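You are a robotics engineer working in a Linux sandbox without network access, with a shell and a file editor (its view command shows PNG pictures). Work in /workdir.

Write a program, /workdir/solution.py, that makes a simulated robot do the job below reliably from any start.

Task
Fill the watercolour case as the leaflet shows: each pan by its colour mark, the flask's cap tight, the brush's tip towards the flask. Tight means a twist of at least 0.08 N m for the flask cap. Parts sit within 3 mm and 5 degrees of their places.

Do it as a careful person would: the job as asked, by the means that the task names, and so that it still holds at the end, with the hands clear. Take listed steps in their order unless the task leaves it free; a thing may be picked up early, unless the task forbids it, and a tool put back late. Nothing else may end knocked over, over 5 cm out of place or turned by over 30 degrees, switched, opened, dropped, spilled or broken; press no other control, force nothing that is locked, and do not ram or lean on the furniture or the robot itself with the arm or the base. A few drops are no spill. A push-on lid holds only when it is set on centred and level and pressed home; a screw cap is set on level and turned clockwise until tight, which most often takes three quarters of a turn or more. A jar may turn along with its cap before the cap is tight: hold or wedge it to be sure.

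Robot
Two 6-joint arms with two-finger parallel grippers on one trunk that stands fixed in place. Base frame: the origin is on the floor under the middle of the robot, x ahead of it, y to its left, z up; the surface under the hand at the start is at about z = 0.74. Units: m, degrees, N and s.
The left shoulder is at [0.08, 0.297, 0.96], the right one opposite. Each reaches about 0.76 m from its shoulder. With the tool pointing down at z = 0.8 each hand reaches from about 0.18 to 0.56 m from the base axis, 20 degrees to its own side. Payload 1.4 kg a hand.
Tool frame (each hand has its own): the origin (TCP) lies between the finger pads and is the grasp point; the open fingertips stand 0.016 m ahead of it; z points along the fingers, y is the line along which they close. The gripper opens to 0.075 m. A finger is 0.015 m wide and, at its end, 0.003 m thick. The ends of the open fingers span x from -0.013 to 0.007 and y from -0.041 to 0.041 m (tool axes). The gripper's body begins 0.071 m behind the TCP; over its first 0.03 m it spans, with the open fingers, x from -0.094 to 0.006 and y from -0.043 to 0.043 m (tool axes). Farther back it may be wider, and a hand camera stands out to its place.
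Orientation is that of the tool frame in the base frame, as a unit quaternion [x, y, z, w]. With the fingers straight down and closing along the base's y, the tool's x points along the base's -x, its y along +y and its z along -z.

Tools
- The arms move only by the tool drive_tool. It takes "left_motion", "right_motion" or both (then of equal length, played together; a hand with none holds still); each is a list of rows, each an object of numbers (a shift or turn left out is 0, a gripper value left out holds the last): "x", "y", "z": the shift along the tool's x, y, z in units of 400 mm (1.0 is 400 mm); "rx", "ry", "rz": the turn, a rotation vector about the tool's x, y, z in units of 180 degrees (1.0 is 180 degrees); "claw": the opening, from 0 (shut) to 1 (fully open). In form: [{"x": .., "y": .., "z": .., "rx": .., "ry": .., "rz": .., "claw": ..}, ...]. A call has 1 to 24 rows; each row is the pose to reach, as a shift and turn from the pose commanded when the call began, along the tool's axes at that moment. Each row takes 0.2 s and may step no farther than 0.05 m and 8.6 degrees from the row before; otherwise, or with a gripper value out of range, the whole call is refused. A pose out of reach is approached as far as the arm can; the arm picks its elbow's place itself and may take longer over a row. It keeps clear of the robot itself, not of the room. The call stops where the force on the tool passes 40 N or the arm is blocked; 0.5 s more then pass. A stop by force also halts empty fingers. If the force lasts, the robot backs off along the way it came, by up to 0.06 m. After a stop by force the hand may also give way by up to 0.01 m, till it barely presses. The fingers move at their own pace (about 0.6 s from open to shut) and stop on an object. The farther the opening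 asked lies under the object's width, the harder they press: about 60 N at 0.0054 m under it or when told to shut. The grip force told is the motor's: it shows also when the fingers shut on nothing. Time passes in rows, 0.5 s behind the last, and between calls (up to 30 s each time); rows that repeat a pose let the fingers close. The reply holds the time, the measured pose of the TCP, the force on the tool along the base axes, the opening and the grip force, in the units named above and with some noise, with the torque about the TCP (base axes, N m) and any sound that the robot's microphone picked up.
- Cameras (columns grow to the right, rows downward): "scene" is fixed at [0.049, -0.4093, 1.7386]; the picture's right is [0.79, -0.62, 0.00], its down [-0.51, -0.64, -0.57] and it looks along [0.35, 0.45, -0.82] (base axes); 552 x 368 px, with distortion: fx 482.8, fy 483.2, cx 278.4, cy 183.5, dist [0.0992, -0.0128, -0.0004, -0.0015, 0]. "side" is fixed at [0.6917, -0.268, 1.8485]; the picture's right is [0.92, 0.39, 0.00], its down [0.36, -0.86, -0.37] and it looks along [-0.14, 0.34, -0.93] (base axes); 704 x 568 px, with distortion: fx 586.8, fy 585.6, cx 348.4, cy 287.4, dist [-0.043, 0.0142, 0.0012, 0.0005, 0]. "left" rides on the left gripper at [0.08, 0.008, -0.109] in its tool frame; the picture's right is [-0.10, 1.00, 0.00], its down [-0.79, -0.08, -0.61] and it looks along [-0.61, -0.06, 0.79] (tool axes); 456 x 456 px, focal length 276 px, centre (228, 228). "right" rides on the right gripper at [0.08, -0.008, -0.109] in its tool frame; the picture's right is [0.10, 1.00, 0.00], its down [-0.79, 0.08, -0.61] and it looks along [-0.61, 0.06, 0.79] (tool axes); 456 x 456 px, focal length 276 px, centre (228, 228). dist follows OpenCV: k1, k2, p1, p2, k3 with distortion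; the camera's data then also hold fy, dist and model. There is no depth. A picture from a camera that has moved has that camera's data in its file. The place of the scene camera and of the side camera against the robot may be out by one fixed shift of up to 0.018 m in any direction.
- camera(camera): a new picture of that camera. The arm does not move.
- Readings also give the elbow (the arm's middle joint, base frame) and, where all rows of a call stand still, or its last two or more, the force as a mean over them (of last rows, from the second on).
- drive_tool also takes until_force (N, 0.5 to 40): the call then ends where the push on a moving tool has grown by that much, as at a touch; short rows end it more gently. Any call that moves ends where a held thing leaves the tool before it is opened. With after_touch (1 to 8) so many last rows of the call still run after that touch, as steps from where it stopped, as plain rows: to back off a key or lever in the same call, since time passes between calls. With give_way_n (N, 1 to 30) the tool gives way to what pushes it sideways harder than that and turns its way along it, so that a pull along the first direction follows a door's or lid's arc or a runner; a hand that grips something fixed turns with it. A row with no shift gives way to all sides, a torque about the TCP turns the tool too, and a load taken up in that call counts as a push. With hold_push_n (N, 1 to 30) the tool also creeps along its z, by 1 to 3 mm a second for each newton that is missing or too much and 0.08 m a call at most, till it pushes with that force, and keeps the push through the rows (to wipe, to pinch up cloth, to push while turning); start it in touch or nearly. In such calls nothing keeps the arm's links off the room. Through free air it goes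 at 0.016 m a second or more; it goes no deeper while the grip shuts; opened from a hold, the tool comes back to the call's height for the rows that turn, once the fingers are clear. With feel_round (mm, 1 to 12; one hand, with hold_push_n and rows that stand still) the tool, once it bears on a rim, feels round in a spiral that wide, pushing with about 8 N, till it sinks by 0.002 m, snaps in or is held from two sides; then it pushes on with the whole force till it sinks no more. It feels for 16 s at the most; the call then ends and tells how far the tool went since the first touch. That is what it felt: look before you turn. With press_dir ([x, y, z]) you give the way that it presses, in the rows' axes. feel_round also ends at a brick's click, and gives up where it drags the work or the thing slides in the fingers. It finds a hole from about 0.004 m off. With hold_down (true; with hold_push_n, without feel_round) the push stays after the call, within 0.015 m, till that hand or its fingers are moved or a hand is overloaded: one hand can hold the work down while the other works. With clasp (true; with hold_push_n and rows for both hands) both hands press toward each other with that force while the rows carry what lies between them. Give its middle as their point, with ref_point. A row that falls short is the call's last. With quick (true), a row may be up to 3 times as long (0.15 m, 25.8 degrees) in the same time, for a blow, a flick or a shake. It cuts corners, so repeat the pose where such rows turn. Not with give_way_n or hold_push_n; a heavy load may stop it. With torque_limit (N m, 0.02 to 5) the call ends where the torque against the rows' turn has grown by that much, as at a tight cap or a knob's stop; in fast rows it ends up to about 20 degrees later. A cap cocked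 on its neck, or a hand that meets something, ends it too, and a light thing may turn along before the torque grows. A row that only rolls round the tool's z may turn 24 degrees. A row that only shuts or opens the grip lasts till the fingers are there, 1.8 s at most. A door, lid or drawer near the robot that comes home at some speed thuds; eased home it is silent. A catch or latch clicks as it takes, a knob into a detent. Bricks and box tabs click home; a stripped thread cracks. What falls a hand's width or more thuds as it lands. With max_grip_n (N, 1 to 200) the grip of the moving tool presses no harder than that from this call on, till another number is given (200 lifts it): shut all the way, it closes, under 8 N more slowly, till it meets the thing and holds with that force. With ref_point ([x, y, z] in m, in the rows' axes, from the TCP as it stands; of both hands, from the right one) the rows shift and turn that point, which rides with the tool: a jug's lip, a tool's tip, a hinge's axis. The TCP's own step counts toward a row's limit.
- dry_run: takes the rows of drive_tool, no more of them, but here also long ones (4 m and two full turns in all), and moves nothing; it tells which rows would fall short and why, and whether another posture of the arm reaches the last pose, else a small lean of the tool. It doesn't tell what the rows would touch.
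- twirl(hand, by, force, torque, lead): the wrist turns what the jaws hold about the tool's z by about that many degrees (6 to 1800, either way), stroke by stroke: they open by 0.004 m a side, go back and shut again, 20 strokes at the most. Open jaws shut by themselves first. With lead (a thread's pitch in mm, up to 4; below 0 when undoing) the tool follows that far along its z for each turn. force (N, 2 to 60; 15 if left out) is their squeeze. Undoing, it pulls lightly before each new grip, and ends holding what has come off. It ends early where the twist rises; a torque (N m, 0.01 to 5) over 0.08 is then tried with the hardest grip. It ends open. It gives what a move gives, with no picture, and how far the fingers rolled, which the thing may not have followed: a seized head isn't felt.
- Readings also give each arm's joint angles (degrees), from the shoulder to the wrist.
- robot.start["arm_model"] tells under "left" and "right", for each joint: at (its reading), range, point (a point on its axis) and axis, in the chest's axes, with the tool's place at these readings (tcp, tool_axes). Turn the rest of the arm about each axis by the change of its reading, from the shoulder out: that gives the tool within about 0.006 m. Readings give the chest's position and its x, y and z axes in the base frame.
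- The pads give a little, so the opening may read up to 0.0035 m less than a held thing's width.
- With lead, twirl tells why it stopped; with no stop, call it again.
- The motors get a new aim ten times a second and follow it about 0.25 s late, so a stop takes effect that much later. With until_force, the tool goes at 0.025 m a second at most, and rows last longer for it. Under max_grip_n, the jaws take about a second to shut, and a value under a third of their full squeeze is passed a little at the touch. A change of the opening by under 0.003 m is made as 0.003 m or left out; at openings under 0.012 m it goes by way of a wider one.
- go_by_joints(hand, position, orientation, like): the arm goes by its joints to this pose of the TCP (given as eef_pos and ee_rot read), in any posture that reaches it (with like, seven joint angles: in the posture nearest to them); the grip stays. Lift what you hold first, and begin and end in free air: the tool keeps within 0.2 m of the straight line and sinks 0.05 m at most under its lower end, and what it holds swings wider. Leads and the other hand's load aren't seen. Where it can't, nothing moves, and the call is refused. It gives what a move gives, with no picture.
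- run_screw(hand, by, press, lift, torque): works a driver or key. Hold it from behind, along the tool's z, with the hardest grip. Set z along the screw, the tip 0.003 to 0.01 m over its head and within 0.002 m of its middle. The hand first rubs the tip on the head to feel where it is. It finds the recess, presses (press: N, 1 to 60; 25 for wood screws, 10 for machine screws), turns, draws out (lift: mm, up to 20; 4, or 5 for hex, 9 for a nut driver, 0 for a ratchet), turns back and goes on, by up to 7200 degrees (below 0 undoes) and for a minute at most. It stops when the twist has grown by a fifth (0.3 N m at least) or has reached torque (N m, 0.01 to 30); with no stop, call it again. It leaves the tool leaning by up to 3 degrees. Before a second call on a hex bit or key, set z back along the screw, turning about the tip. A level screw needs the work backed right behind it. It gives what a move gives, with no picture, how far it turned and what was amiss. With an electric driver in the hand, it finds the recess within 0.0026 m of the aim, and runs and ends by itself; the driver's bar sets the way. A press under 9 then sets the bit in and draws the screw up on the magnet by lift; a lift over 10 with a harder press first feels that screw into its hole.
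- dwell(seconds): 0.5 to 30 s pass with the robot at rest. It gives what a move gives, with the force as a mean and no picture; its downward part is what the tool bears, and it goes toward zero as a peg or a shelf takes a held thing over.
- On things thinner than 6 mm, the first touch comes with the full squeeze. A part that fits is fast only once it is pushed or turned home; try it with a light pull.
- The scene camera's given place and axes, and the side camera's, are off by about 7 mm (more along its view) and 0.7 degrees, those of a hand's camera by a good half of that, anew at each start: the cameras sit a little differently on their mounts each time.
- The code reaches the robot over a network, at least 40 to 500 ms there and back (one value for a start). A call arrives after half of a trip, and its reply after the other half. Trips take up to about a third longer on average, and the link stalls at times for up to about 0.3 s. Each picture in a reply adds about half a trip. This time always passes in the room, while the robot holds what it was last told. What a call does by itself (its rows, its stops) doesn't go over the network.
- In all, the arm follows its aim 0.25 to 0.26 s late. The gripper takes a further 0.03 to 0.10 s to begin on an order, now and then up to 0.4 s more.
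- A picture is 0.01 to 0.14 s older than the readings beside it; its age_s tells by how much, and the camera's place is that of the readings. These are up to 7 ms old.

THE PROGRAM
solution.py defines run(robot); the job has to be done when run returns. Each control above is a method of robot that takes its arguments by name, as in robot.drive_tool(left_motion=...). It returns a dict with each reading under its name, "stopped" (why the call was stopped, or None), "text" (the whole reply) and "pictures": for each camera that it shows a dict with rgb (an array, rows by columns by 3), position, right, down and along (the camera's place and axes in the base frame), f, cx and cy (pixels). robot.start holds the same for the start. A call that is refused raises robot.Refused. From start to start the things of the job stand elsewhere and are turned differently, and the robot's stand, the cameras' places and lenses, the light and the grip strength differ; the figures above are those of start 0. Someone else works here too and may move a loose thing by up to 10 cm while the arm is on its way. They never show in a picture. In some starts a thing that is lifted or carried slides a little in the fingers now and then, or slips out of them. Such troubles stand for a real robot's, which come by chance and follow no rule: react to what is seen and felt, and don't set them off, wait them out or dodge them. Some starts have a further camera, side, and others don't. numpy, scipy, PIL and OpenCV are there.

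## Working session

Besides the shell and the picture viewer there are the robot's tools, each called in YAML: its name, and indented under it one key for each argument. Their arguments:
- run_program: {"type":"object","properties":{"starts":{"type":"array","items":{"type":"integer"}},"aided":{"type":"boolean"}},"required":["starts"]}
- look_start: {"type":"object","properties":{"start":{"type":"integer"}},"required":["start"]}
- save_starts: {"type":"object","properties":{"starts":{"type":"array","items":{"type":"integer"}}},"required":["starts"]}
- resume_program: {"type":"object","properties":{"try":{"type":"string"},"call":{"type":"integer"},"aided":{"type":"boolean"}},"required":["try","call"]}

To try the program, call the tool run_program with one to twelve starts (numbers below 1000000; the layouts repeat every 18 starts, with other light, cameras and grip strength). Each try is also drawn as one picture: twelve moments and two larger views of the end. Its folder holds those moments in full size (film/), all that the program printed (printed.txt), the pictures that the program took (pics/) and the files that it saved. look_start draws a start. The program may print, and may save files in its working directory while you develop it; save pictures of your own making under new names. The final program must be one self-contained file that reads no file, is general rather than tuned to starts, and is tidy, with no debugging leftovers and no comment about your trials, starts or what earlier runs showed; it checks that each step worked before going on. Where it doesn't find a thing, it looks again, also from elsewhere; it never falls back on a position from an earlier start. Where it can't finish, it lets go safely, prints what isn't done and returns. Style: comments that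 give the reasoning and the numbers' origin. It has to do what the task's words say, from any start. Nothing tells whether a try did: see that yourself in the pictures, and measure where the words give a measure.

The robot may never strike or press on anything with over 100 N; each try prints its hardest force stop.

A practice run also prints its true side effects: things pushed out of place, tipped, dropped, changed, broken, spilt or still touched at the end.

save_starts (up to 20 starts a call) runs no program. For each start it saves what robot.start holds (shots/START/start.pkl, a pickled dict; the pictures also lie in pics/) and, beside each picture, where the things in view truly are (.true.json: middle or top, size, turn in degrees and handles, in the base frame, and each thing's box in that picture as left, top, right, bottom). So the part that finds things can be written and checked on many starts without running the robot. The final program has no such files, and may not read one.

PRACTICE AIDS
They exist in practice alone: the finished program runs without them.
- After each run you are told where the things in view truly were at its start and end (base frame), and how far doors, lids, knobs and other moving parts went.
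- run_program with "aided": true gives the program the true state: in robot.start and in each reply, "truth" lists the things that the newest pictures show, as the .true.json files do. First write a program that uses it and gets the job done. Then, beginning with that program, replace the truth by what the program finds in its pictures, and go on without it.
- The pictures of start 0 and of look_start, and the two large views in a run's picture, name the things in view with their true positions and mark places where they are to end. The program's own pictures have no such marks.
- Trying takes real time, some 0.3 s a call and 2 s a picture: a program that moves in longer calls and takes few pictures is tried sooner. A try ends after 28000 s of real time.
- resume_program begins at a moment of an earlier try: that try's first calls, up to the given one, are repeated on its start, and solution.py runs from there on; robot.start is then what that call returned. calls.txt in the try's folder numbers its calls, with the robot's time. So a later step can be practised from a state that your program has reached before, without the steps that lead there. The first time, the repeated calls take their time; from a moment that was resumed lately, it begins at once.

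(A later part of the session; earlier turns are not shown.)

```bash
cd /workdir; cut -c1-200 runs/019*/printed.txt | grep -E 'tip_in|check|STOP|Error|False|see_held'| sed -E 's/<[^>]*(lean[0-9]+)[^>]*>/\1/'
```

```text
 166    see_held lean20 p1 = fit27/1.00 [ 0.   0.5  0.5  1.2 -0.2 -0.1]
 168    see_held lean20 p2 = fit26/0.96 [-0.  -0.3  0.1 -0.6 -0.1 -0.1]
 170    see_held lean20 p3 = fit27/1.00 [-0.   0.1  0.1 -0.1 -0.  -0. ]
 177    tip_in lean20 (390.3,118.4,13.0,130.6) = True [ 1.2 -1.   1.7 -0.4 -0.4 -0. ]
 180    check right yellow = False [  0.3   2.2   0.2   0.3 -26.  178. ] true(399,116,12,-50,t0)
 180  < put_in = False 
 180 < install = False 
 188    see_held lean0 p6 = fit28/1.00 [ 0.2 -1.1  0.3  0.6  0.1 -0. ]
 190    see_held lean0 p7 = fit31/0.94 [-0.  -0.1 -0.4  0.2 -0.  -0.1]
 192    see_held lean0 p8 = fit33/1.00 [ 0.  -0.3 -0.6  0.1  0.   0. ]
 199    tip_in lean0 (382.9,115.9,10.4,129.8) = True [ 0.1  0.   1.7 -0.4  0.4  0. ]
 202    check left yellow = True [ -1.2  -0.3   0.7   5.6   0.6 179.9] true(397,117,12,-50,t0)
 211    see_held lean0 p11 = fit29/1.00 [ 0.4 -0.3 -0.2 -0.1  0.2 -0.1]
 213    see_held lean0 p12 = fit29/1.00 [ 0.1 -0.1 -0.2 -0.   0.  -0. ]
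 217    tip_in lean0 (406.4,88.7,10.2,129.9) = True [-0.8  0.4  2.4 -0.1 -0.1  0.1]
 220    check left orange = True [  0.1  -0.4   0.6   1.9   0.6 179.6] true(420,88,12,-50,t0)
 226    see_held lean0 p15 = fit27/1.00 [ 0.  -0.2 -0.2 -0.1 -0.   0. ]
 228    see_held lean0 p16 = fit27/1.00 [ 0.   0.1 -0.3 -0.1 -0.   0. ]
 235    tip_in lean0 (429.4,60.9,10.3,-49.8) = True [-1.   0.4  2.2 -0.3 -0.1  0.1]
 238    check left red = True [-0.5  1.1 -0.4  0.3  0.6  0.2] true(444,62,12,131,t0)
 246    see_held lean15 p19 = fit26/1.00 [-0.  -1.1  0.2 -0.4  0.  -0. ]
 248    see_held lean15 p20 = fit25/0.96 [ 0.   0.4  0.1  1.1  0.  -0.1]
 250    see_held lean15 p21 = fit25/0.96 [-0.  -0.1  0.2  0.2 -0.1  0.1]
 257    tip_in lean15 (461.1,36.7,11.9,-48.9) = True [-0.3  0.6  2.2  0.5 -0.4 -0.1]
 260    check right purple = False [ 0.5  1.2 -0.   9.2 -0.7 -0.8] true(467,34,12,131,t0)
 260  < put_in = False 
 260 < install = False 
 268    see_held lean5 p24 = fit27/1.00 [ 0.   0.6 -0.2 -0.3 -0.   0. ]
 270    see_held lean5 p25 = fit26/0.96 [ 0.   0.1 -0.3 -0.2  0.  -0. ]
 272    see_held lean5 p26 = fit27/1.00 [-0.   0.3 -0.3  0.  -0.   0. ]
 274    see_held lean5 p27 = fit27/1.00 [ 0.   0.2 -0.3 -0.1 -0.   0. ]
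 278    tip_in lean5 (452.9,33.9,11.5,-49.4) = True [-0.4  0.2  0.7 -0.2 -0.2 -0.1]
 281    check left purple = True [-0.3  1.  -0.1  0.6  1.3  0.1] true(467,35,12,130,t0)
 290    see_held lean0 p30 = fit27/1.00 [ 0.  -0.1 -0.4 -0.2  0.1 -0.2]
 292    see_held lean0 p31 = fit27/1.00 [ 0.   0.2 -0.3 -0.1  0.   0. ]
 298    tip_in lean0 (343.9,83.8,9.9,-49.6) = False [ 1.7 -0.2  2.9 -0.6 -0.3  0.1]
 300    see_held lean0 p32 = fit27/1.00 [-0.   0.2 -0.3 -0.   0.  -0. ]
 304    tip_in lean0 (343.6,83.5,10.9,-49.6) = True [ 1.6  0.5  2.1 -0.5  0.1  0.1]
 307    check left blue = True [ 0.1  0.7  0.2 -0.   1.3 -0.2] true(360,83,12,130,t0)
 313    see_held lean10 p35 = fit27/0.82 [ 0.   2.2  0.8 -0.9  0.  -0. ]
 316    see_held lean10 p36 = fit30/0.91 [ 0.   0.1 -0.   0.4  0.  -0. ]
 320    tip_in lean10 (368.7,55.3,10.5,-49.2) = False [ 0.5  2.5  5.9  1.4  0.3 -0. ]
 322    see_held lean10 p37 = fit25/0.96 [-0.   0.1  0.3  0.1  0.1  0.1]
 329    tip_in lean10 (369.2,55.4,11.6,-49.1) = True [-0.3  0.3  1.7  0.6  0.4  0. ]
 332    check left green = True [-0.7 -0.7 -0.3 -0.7  0.7 -0.1] true(382,56,12,131,t0)
 344    see_held lean0 p40 = fit62/0.98 [-1.2  0.  -0.4  0.  -0.6  0.1]
 347    see_held lean0 p41 = fit61/0.97 [-0.1  0.   0.1 -0.   0.2  0.1]
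 349    see_held lean0 p42 = fit62/0.98 [-0.  0.  0.  0.  0.  0.]
 356    tip_in lean0 (398.4,32.4,11.7,-48.5) = True [ 0.7 -0.3  1.8  0.2 -0.4 -0.2]
 359    check right brown = True [ 0.2  0.1 -0.1 -0.7  0.1 -0.1] true(405,30,12,-50,t0)
 370    see_held lean0 p45 = fit27/1.00 [-0.  -1.1 -0.5 -0.2 -0.1  0.1]
 372    see_held lean0 p46 = fit26/0.96 [ 0.   0.  -0.3 -0.5 -0.   0. ]
 374    see_held lean0 p47 = fit27/1.00 [-0.   0.2 -0.3  0.1 -0.   0. ]
 379    tip_in lean0 (414.7,0.3,11.6,-49.9) = False [ 1.5  0.4  6.5 -0.3 -0.7  0. ]
 381    see_held lean0 p48 = fit27/1.00 [-0.   0.2 -0.3 -0.   0.  -0. ]
 388    tip_in lean0 (414.8,1.1,11.7,-49.8) = False [-0.3 -0.1  2.8 -0.6 -0.3 -0.1]
 390    see_held lean0 p49 = fit27/1.00 [ 0.   0.1 -0.3 -0.1 -0.   0. ]
 396    tip_in lean0 (414.8,1.1,11.7,-49.9) = False [-0.6 -0.5  2.9 -0.5 -0.4 -0.1]
 397  < put_in = False 
 397 < install = False 
 399 < install = False 
 405    close_on lean0 = False 
 409   STOPPED drive_tool stopped in row 1 (left hand): the force on the tool passed its limit at 40 N (the readings are from after the stop); the commanded pose is now the measured one
 412    close_on lean0 = False 
 423    close_on lean10 = False 
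 434    close_on lean0 = False 
 442    see_held lean5 p56 = fit27/1.00 [-0.  -1.6 -0.4 -1.3  0.  -0. ]
 444    see_held lean5 p57 = fit27/1.00 [ 0.   0.1 -0.2 -0.2 -0.   0. ]
 444    see_base p57 (24.0,-7.0,-727.6,0.0) = False (404.6,24.0,-0.7,-49.9)true(448,-1,0,-50,t0)
 448    see_held lean5 p59 = fit27/1.00 [-0.   0.2 -0.3  0.  -0.1  0.1]
 455    tip_in lean5 (444.4,-25.1,11.0,-50.8) = False [ 3.1  1.2 16.   0.3 -1.5 -0.2]
 457    see_held lean5 p60 = fit26/0.96 [ 0.   0.2 -0.3  0.   0.   0. ]
 464    tip_in lean5 (445.6,-25.0,10.7,-49.9) = False [ 3.5  1.4 16.5  0.4 -1.6  0.1]
 466    see_held lean5 p61 = fit27/1.00 [-0.   0.2 -0.3  0.  -0.   0. ]
 473    tip_in lean5 (445.8,-25.5,10.9,-49.9) = False [ 4.4  1.7 16.5  0.5 -1.9 -0.1]
 474  < put_in = False 
 474 < install = False 
```

```bash
cd /workdir; ls; ls parts dev runs; wc -l parts/*.py; cat parts/p1_geom.py parts/p2_vision.py
```

```text
dev
parts
pics
runs
shots
solution.py
start0
dev:
__pycache__
a.py
build.sh
cov.py
drv.py
ed.py
hooks.py
id1.py
id2.py
id3.py
id5.pkl
kin0.py
lay.py
lib.py
m.py
meas1.py
meas2.py
meas3.py
off.py
par.py
simple.py
t1.py
t10.py
t11.py
t12.py
t13.py
t14.py
t2.py
t3.py
t4.py
t5.py
t6.py
t7.py
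t8.py
t9.py
x1.py
x2.py
x3.py
x4.py

parts:
p1_geom.py
p2_vision.py
p3_models.py
p4_hand.py
p5_find.py
p6_plan.py
p7_job.py
p8_steps.py

runs:
002_start12
003_start12
004_start12
005_start12
006_start12
007_start1
007_start5
008_start5
009_start5
010_start5
011_start8
012_start8
013_start19
013_start20
014_start5
015_start5
016_start0
017_start0
018_start0
019_start0
  147 parts/p1_geom.py
  269 parts/p2_vision.py
  159 parts/p3_models.py
  197 parts/p4_hand.py
  346 parts/p5_find.py
  233 parts/p6_plan.py
  184 parts/p7_job.py
  104 parts/p8_steps.py
 1639 total
import copy
import functools
import itertools

import cv2
import numpy as np
from scipy.optimize import least_squares, linear_sum_assignment
from scipy.spatial.transform import Rotation

MM = 1e-3
DEG = np.pi / 180
UP = np.array([0.0, 0.0, 1.0])


# ---------------------------------------------------------------- poses (4 x 4 matrices)

def pose(R=None, p=(0, 0, 0)):
    T = np.eye(4)
    if R is not None:
        T[:3, :3] = R
    T[:3, 3] = p
    return T


def shift(x=0.0, y=0.0, z=0.0):
    return pose(None, (x, y, z))


def turn(axis, angle):
    """Turn about the x, y or z axis."""
    i, j = {'x': (1, 2), 'y': (2, 0), 'z': (0, 1)}[axis]
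    T = np.eye(4)
    T[i, i] = T[j, j] = np.cos(angle)
    T[j, i] = np.sin(angle)
    T[i, j] = -T[j, i]
    return T


def flat(x, y, z, yaw):
    """Pose of a thing that stands level."""
    return shift(x, y, z) @ turn('z', yaw)


def inv(T):
    return pose(T[:3, :3].T, -T[:3, :3].T @ T[:3, 3])


def apply(T, points):
    return np.asarray(points) @ T[:3, :3].T + T[:3, 3]


def from_vec(v):
    """Pose from a shift and a rotation vector."""
    return pose(cv2.Rodrigues(np.array(v[3:6], float))[0], v[:3])


def to_vec(T):
    return np.r_[T[:3, 3], Rotation.from_matrix(T[:3, :3]).as_rotvec()]


def adjoint(T):
    """Turns a small shift and turn in the axes of the frame T into one in the outer axes."""
    R = T[:3, :3]
    return np.block([[R, np.cross(T[:3, 3], R.T).T], [np.zeros((3, 3)), R]])


def yaw_of(T):
    return np.arctan2(T[1, 0] - T[0, 1], T[0, 0] + T[1, 1])


def tilt_of(T):
    return np.arccos(np.clip(T[2, 2], -1, 1))


def level(T):
    return flat(*T[:3, 3], yaw_of(T))


def wrap(angle, period=2 * np.pi):
    return (angle + period / 2) % period - period / 2


def norm(v):
    return np.linalg.norm(v, axis=-1)


def unit(v):
    v = np.asarray(v, float)
    return v / np.maximum(norm(v), 1e-12)[..., None]


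def between(A, B, share):
    """The pose a share of the way from A to B."""
    return A @ from_vec(share * to_vec(inv(A) @ B))


# ---------------------------------------------------------------- the arms' geometry
# Link sizes and joint ranges are those of robot.start["arm_model"]. The six angles are: azimuth,
# shoulder, elbow, wrist pitch, wrist yaw and roll, with the same sense for both arms.

ARM_BASE = {'left': np.array([0.06, 0.3, 0.96]), 'right': np.array([0.06, -0.3, 0.96])}
SHOULDER_OUT, UPPER_ARM, FOREARM, WRIST_LINK = 0.02, 0.264, (0.245, 0.06), 0.074
TCP_OUT, TCP_AHEAD = 0.044, 0.1663       # the TCP from where the last two axes cross
FINGERS_DOWN = pose(np.diag([-1.0, 1.0, -1.0]))
JOINT_LOW = np.array([-140, -88, 14, -88, -88, -118]) * DEG    # the elbow is straight at 14 degrees
JOINT_HIGH = np.array([140, 118, 175, 88, 88, 118]) * DEG


def joint_frames(side, q):
    """Frames at the six joints and of the tool."""
    links = [pose(None, ARM_BASE[side]) @ turn('z', q[0]),
             shift(SHOULDER_OUT) @ turn('y', q[1]),
             shift(z=UPPER_ARM) @ turn('y', q[2] - np.pi / 2),
             shift(FOREARM[0], 0, FOREARM[1]) @ turn('y', q[3] - np.pi / 2),
             shift(z=-WRIST_LINK) @ turn('x', q[4]),
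             turn('z', q[5]),
             shift(-TCP_OUT, 0, -TCP_AHEAD) @ FINGERS_DOWN]
    return list(itertools.accumulate(links, np.matmul))


def forward(side, q):
    return joint_frames(side, q)[-1]


def joints_for(side, T):
    """Joint angles for one tool pose or a stack of them; beyond the arm's length the elbow comes out straight."""
    x, z = T[..., :3, 0], T[..., :3, 2]
    wrist = T[..., :3, 3] - TCP_OUT * x - TCP_AHEAD * z - ARM_BASE[side]
    azimuth = np.arctan2(wrist[..., 1], wrist[..., 0])
    c, s = np.cos(azimuth), np.sin(azimuth)
    wrist_yaw = np.arcsin(np.clip(c * z[..., 1] - s * z[..., 0], -1, 1))
    pitch = np.arctan2(-(c * z[..., 0] + s * z[..., 1]), -z[..., 2])
    out = np.hypot(wrist[..., 0], wrist[..., 1]) - SHOULDER_OUT + WRIST_LINK * np.sin(pitch)
    up = wrist[..., 2] + WRIST_LINK * np.cos(pitch)
    forearm = np.hypot(*FOREARM)
    bend = np.arccos(np.clip((out ** 2 + up ** 2 - UPPER_ARM ** 2 - forearm ** 2) / (2 * UPPER_ARM * forearm), -1, 1))
    shoulder = np.arctan2(out, up) - np.arctan2(forearm * np.sin(bend), UPPER_ARM + forearm * np.cos(bend))
    elbow = bend + np.arctan2(FOREARM[1], FOREARM[0])
    ahead = np.stack([c * np.cos(pitch), s * np.cos(pitch), -np.sin(pitch)], -1)
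    roll = np.arctan2(-(ahead * T[..., :3, 1]).sum(-1), -(ahead * x).sum(-1))
    return np.stack([azimuth, shoulder, elbow, pitch - shoulder - elbow + np.pi, wrist_yaw, roll], -1)


def tool_pose(p, heading, lean=0.0, side_lean=0.0):
    """Fingers down with the camera behind them as seen along heading; lean swings the tips ahead."""
    return flat(*p, heading) @ turn('y', -lean) @ turn('x', side_lean) @ FINGERS_DOWN


# ---------------------------------------------------------------- pictures and edge fitting

# Mixes of red, green and blue in which a thing stands out from what is round it.
CHANNELS = {'red': (1.0, 0.0, 0.0), 'blue': (0.0, 0.25, 0.75),
            'cold': (-1.0, 0.0, 1.0), 'crimson': (1.0, -1.3, 0.0)}


class Picture:
    """One camera picture with its lens; points are given in the camera's own frame."""

    def __init__(self, data, calibration=None):
        self.raw = np.asarray(data['rgb'])
        axes = np.array([data['right'], data['down'], data['along']], float).T
        self.given = pose(Rotation.from_matrix(axes).as_matrix(), data['position'])
        self.focal = np.array([data['f'], data.get('fy', data['f'])], float)
        self.centre = np.array([data['cx'], data['cy']], float) - 0.5     # pixel middles are whole numbers here
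        self.dist = np.array(data.get('dist', np.zeros(5)), float)
        self.clear = np.ones(self.raw.shape[:2], np.uint8)               # 0 where the robot hides the view
        self._channels, self.calibration = {}, calibration
        if calibration:
            self.q = joints_for(calibration.side, self.given @ inv(calibration.given_mount))

    @property
    def T(self):
        """The camera's true pose, as well as it is known by now."""
        return self.calibration.tool(self.q) @ self.calibration.mount

    def rgb(self):
        """Freed of the camera's own brightness and colour cast."""
        return (self.raw * self.calibration.gain).astype(np.float32)

    def channel(self, name):
        if name not in self._channels:
            self._channels[name] = (self.rgb.min(2) if name == 'white'
                                    else self.rgb @ np.array(CHANNELS[name], np.float32))
        return self._channels[name]

    def project(self, points):
        xy = points[..., :2] / np.maximum(points[..., 2:], 1e-3)
        if self.dist.any():
            k1, k2, p1, p2, k3 = self.dist
            x, y = xy[..., 0], xy[..., 1]
            r2 = np.minimum(x * x + y * y, 1.5)      # the polynomial folds back far outside the picture
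            grow = 1 + r2 * (k1 + r2 * (k2 + r2 * k3))
            xy = np.stack([x * grow + 2 * p1 * x * y + p2 * (r2 + 2 * x * x),
                           y * grow + 2 * p2 * x * y + p1 * (r2 + 2 * y * y)], -1)
        return xy * self.focal + self.centre

    def rays(self, pixels):
        pixels = np.asarray(pixels, float)
        xy = (pixels - self.centre) / self.focal
        for _ in range(6 if self.dist.any() else 0):
            xy = xy + (pixels - self.project(np.insert(xy, 2, 1.0, -1))) / self.focal
        return np.insert(xy, 2, 1.0, -1)

    def sees(self, points, border=3):
        pixels = self.project(points)
        size = np.array(self.clear.shape[::-1])
        inside = (points[..., 2] > 0.02) & (pixels >= border).all(-1) & (pixels <= size - 1 - border).all(-1)
        at = np.clip(np.rint(pixels), 0, size - 1).astype(int)
        return inside & (self.clear[at[..., 1], at[..., 0]] > 0)

    def cover(self, points, margin=2):
        """Mark the outline of a convex body as hidden."""
        hull = cv2.convexHull(np.rint(np.clip(self.project(points), -3000, 3000)).astype(np.int32))
        cv2.fillConvexPoly(self.clear, hull, 0)
        cv2.polylines(self.clear, [hull], True, 0, 2 * margin + 1)

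    def without(self, bodies):
        """The same picture with these convex bodies (corners in the base frame) marked as hidden."""
        other, back = copy.copy(self), inv(self.T)
        other.clear = self.clear.copy()
        for corners in bodies:
            if apply(back, corners)[:, 2].min() > 0.02:
                other.cover(apply(back, corners))
        return other

    def colour(self, points):
        """Median colour at those of the points that are in view, or None."""
        points = points[self.sees(points, 1)]
        return np.median(sample(self.rgb, self.project(points)[None])[0], 0) if len(points) else None


def sample(image, pixels, how=cv2.INTER_LINEAR):
    return cv2.remap(image, np.asarray(pixels, np.float32), None, how, borderMode=cv2.BORDER_REPLICATE)


SIDES = np.array([(1.0, 0, 0), (0, 1.0, 0), (-1.0, 0, 0), (0, -1.0, 0)])


def faces(out, least=0.15):
    """An upright face with this normal shows if the eye is that far in front of it for its height."""
    return out - least * UP


class Edges:
    """Points on a thing's edges, each with the edge's direction, the way to its brighter side, the
    channel in which that holds, the part it belongs to and the sides from which it can be seen."""

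    def __init__(self):
        self.rows, self.boxes = [], []

    def point(self, at, along, bright, channel, part, when=()):
        self.rows.append((at, along, np.array(bright, float), channel, part, (*when, UP, UP)[:2]))

    def line(self, a, b, bright, channel, part, when=(), step=3 * MM, trim=1.5 * MM):
        a, b = np.array(a, float), np.array(b, float)
        along, length = unit(b - a), norm(b - a) - 2 * trim
        count = max(2, int(round(length / step)))
        for s in (np.arange(count) + 0.5) / count:
            self.point(a + along * (trim + s * length), along, bright, channel, part, when)
        return self

    def side(self, centre, half, out, *look, **spacing):
        """That side of a level rectangle which lies towards out."""
        middle, reach = centre + out * (*half, 0), np.cross(UP, out) * (*half, 0)
        return self.line(middle - reach, middle + reach, *look, **spacing)

    def rectangle(self, centre, half, inside_bright, channel, part, **spacing):
        for out in SIDES:
            self.side(centre, half, out, -out if inside_bright else out, channel, part, **spacing)
        return self

    def circle(self, centre, radius, inside_bright, channel, part, count=32, when=lambda out: ()):
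        for angle in np.arange(count) * 2 * np.pi / count:
            out = np.array([np.cos(angle), np.sin(angle), 0.0])
            self.point(centre + radius * out, np.cross(UP, out), -out if inside_bright else out, channel, part,
                       when(out))
        return self

    def box(self, centre, half):
        """A solid part that can hide edges."""
        self.boxes.append((np.array(centre, float), np.array(half, float)))
        return self

    def done(self):
        self.points, self.along, self.bright, self.channels, self.parts, self.when = map(np.array, zip(*self.rows))
        return self

    def unhidden(self, eye):
        """Which points can be seen from eye (in the thing's frame) past the thing's own solid parts."""
        ray = unit(eye - self.points) + 1e-9
        seen = ((self.when * ray[:, None]).sum(-1) > 0).all(1)
        for centre, half in self.boxes:
            a, b = (centre - half - self.points) / ray, (centre + half - self.points) / ray
            enter, leave = np.minimum(a, b).max(1), np.maximum(a, b).min(1)
            seen &= ~((leave > enter) & (leave > 2 * MM))
        return seen


def box_corners(centre, half):
    return np.array(centre) + np.array(list(itertools.product((-1, 1), repeat=3))) * half


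def edge_pixels(picture, T, edges):
    """For a thing at T in the camera's frame: the edge points in view, their pixels and their normals."""
    points = apply(T, edges.points)
    index = np.flatnonzero(picture.sees(points) & edges.unhidden(inv(T)[:3, 3]))
    points = points[index]
    pixels = picture.project(points)
    along = unit(picture.project(points + 0.1 * MM * edges.along[index] @ T[:3, :3].T) - pixels)
    normal = along[:, ::-1] * (1, -1)
    bright = picture.project(points + 0.1 * MM * edges.bright[index] @ T[:3, :3].T) - pixels
    return index, pixels, normal * np.where((bright * normal).sum(1) < 0, -1, 1)[:, None]


def find_steps(picture, channels, pixels, normal, reach):
    """Offset along each normal of the clearest dark-to-bright step within reach pixels, and its slope."""
    offsets = np.arange(-reach - 1.0, reach + 1.01, 0.25)
    line = pixels[:, None] + offsets[:, None] * normal[:, None]
    along = (normal[:, ::-1] * (1, -1))[:, None]
    profile = np.zeros(line.shape[:2], np.float32)
    for name in set(channels):
        rows = channels == name
        for aside in (-1.0, 0.0, 1.0):
            profile[rows] += sample(picture.channel(name), line[rows] + aside * along[rows], cv2.INTER_CUBIC) / 3
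    slope = profile[:, 4:] - profile[:, :-4]            # grey levels over one pixel
    offsets, middle = offsets[3:-3], slope[:, 1:-1]
    peak = (middle >= slope[:, :-2]) & (middle > slope[:, 2:])
    best = np.argmax(np.where(peak, middle, 0) * np.exp(-0.5 * (offsets / reach) ** 2), 1)
    rows = np.arange(len(best))
    low, top, high = slope[rows, best], slope[rows, best + 1], slope[rows, best + 2]
    fine = np.clip(0.5 * (high - low) / np.maximum(2 * top - low - high, 1e-6), -1, 1)
    return offsets[best] + 0.25 * fine, np.where(peak[rows, best], top, 0)


class Fit:
    """A thing's pose T in a camera's frame. count edge points agree with it: that is share of those in
    view, and whole of those that face the camera."""

    def __init__(self, T, information=np.zeros((6, 6)), good=(), parts=(), possible=1):
        self.T, self.information = T, information
        self.count = int(np.sum(good))
        self.share, self.whole = self.count / max(len(good), 1), self.count / possible
        self.parts = {part: (good[parts == part].sum(), (parts == part).sum()) for part in set(parts)}

    def covariance(self):
        """Errors of neighbouring edge points go together, so the formal scatter is doubled and has a floor."""
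        return 4 * np.linalg.inv(self.information + np.eye(6)) + np.diag(np.repeat((0.3 * MM, 0.05 * DEG), 3) ** 2)


def fit_edges(picture, edges, T, sigma, reaches=(6, 4, 2.5, 1.5, 1.5), prior=None, least_slope=4.0):
    """Move the pose T till the model's edges lie on the picture's. sigma tells how far
    (shift and turn, in the thing's axes) the pose may plausibly lie from the prior."""
    prior = T if prior is None else prior
    stiffness = np.diag(1 / np.square(sigma))
    for reach in reaches:
        index, pixels, normal = edge_pixels(picture, T, edges)
        if len(index) < 8:
            return Fit(T)
        offset, slope = find_steps(picture, edges.channels[index], pixels, normal, reach)
        goal, points = pixels + offset[:, None] * normal, edges.points[index]
        trust = np.clip(slope / (4 * least_slope), 0, 1) * (slope > least_slope)
        noise = max(0.25, reach / 4 - 0.15)        # pixels; a quarter pixel is the scatter on a clean edge
        for _ in range(4):
            pixels = picture.project(apply(T, points))
            miss = ((goal - pixels) * normal).sum(1)
            moves = [np.broadcast_to(e, points.shape) for e in np.eye(3)] + [np.cross(e, points) for e in np.eye(3)]
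            J = np.stack([((picture.project(apply(T, points + 1e-6 * move)) - pixels) * normal).sum(1) / 1e-6
                          for move in moves], 1)
            weight = trust / (1 + (miss / (1.5 * noise)) ** 2) ** 2 / noise ** 2
            information = J.T @ (J * weight[:, None])
            T = T @ from_vec(np.linalg.solve(information + stiffness,
                                             J.T @ (weight * miss) + stiffness @ to_vec(inv(T) @ prior)))
    good = (slope > least_slope) & (abs(miss) < 0.8)
    return Fit(T, information, good, edges.parts[index], max(edges.unhidden(inv(T)[:3, 3]).sum(), len(index)))


def search_edges(picture, kind, T, span, yaws, keep):
    """The best few poses within span of T in its own plane. The picture is laid out flat at the height of
    the thing's top face, and the slopes in it are matched with that face's edges for each of the yaws."""
    edges, cell = kind.edges, kind.cell
    use = (abs(edges.points[:, 2] - kind.top) < 0.5 * MM) & (edges.bright[:, 2] == 0)
    points, bright = edges.points[use] / cell, unit(edges.bright[use])
    arm, half = int(norm(points[:, :2]).max()) + 2, int(span / cell) + 1
    ticks = np.arange(-arm - half, arm + half + 1) * cell
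    grid = apply(T, np.stack(np.broadcast_arrays(ticks, ticks[:, None], kind.top), -1))
    seen = cv2.erode(picture.sees(grid).astype(np.float32), np.ones((3, 3)))
    if not seen.any():
        return []
    pixels_per_cell = cell * picture.focal[0] / np.median(grid[seen > 0, 2])
    view = sample(cv2.GaussianBlur(picture.channel(kind.channel), (0, 0), max(0.3, 0.4 * pixels_per_cell)),
                  picture.project(grid))
    view = cv2.GaussianBlur(view, (0, 0), 0.7)
    slope = np.dstack([cv2.Sobel(view, cv2.CV_32F, 1, 0), cv2.Sobel(view, cv2.CV_32F, 0, 1)]) / 8
    # Slopes saturate at a few times the pictures' grain, so that the light hardly matters; a point that
    # is in view and finds no slope counts against the pose.
    field = np.dstack([slope / (norm(slope)[..., None] + 4.0), np.full_like(seen, -0.2)]) * seen[..., None]
    size = cv2.getOptimalDFTSize(len(ticks))
    spectra = [cv2.dft(np.pad(layer, (0, size - len(ticks)))) for layer in cv2.split(field)]
    scores = []
    for yaw in yaws:
        R = turn('z', yaw)[:2, :2]
        at, weight = points[:, :2] @ R.T + arm, np.insert(bright[:, :2] @ R.T, 2, 1.0, 1) / len(points)
        stencil = np.zeros((3, size, size), np.float32)
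        for corner in itertools.product((0, 1), repeat=2):
            cells = np.floor(at).astype(int) + corner
            np.add.at(stencil, (slice(None), cells[:, 1], cells[:, 0]), weight.T * np.prod(1 - abs(at - cells), 1))
        product = sum(cv2.mulSpectrums(a, cv2.dft(b), 0, conjB=True) for a, b in zip(spectra, stencil))
        scores.append(cv2.idft(product, flags=cv2.DFT_SCALE | cv2.DFT_REAL_OUTPUT)[:2 * half + 1, :2 * half + 1].copy())
    score, best_yaw = np.max(scores, 0), np.argmax(scores, 0)
    found = []
    while len(found) < keep and score.max() > 0.08:
        row, column = np.unravel_index(score.argmax(), score.shape)
        found.append(T @ flat((column - half) * cell, (row - half) * cell, 0, yaws[best_yaw[row, column]]))
        cv2.circle(score, (int(column), int(row)), int(10 * MM / cell), 0, -1)
    return found
```

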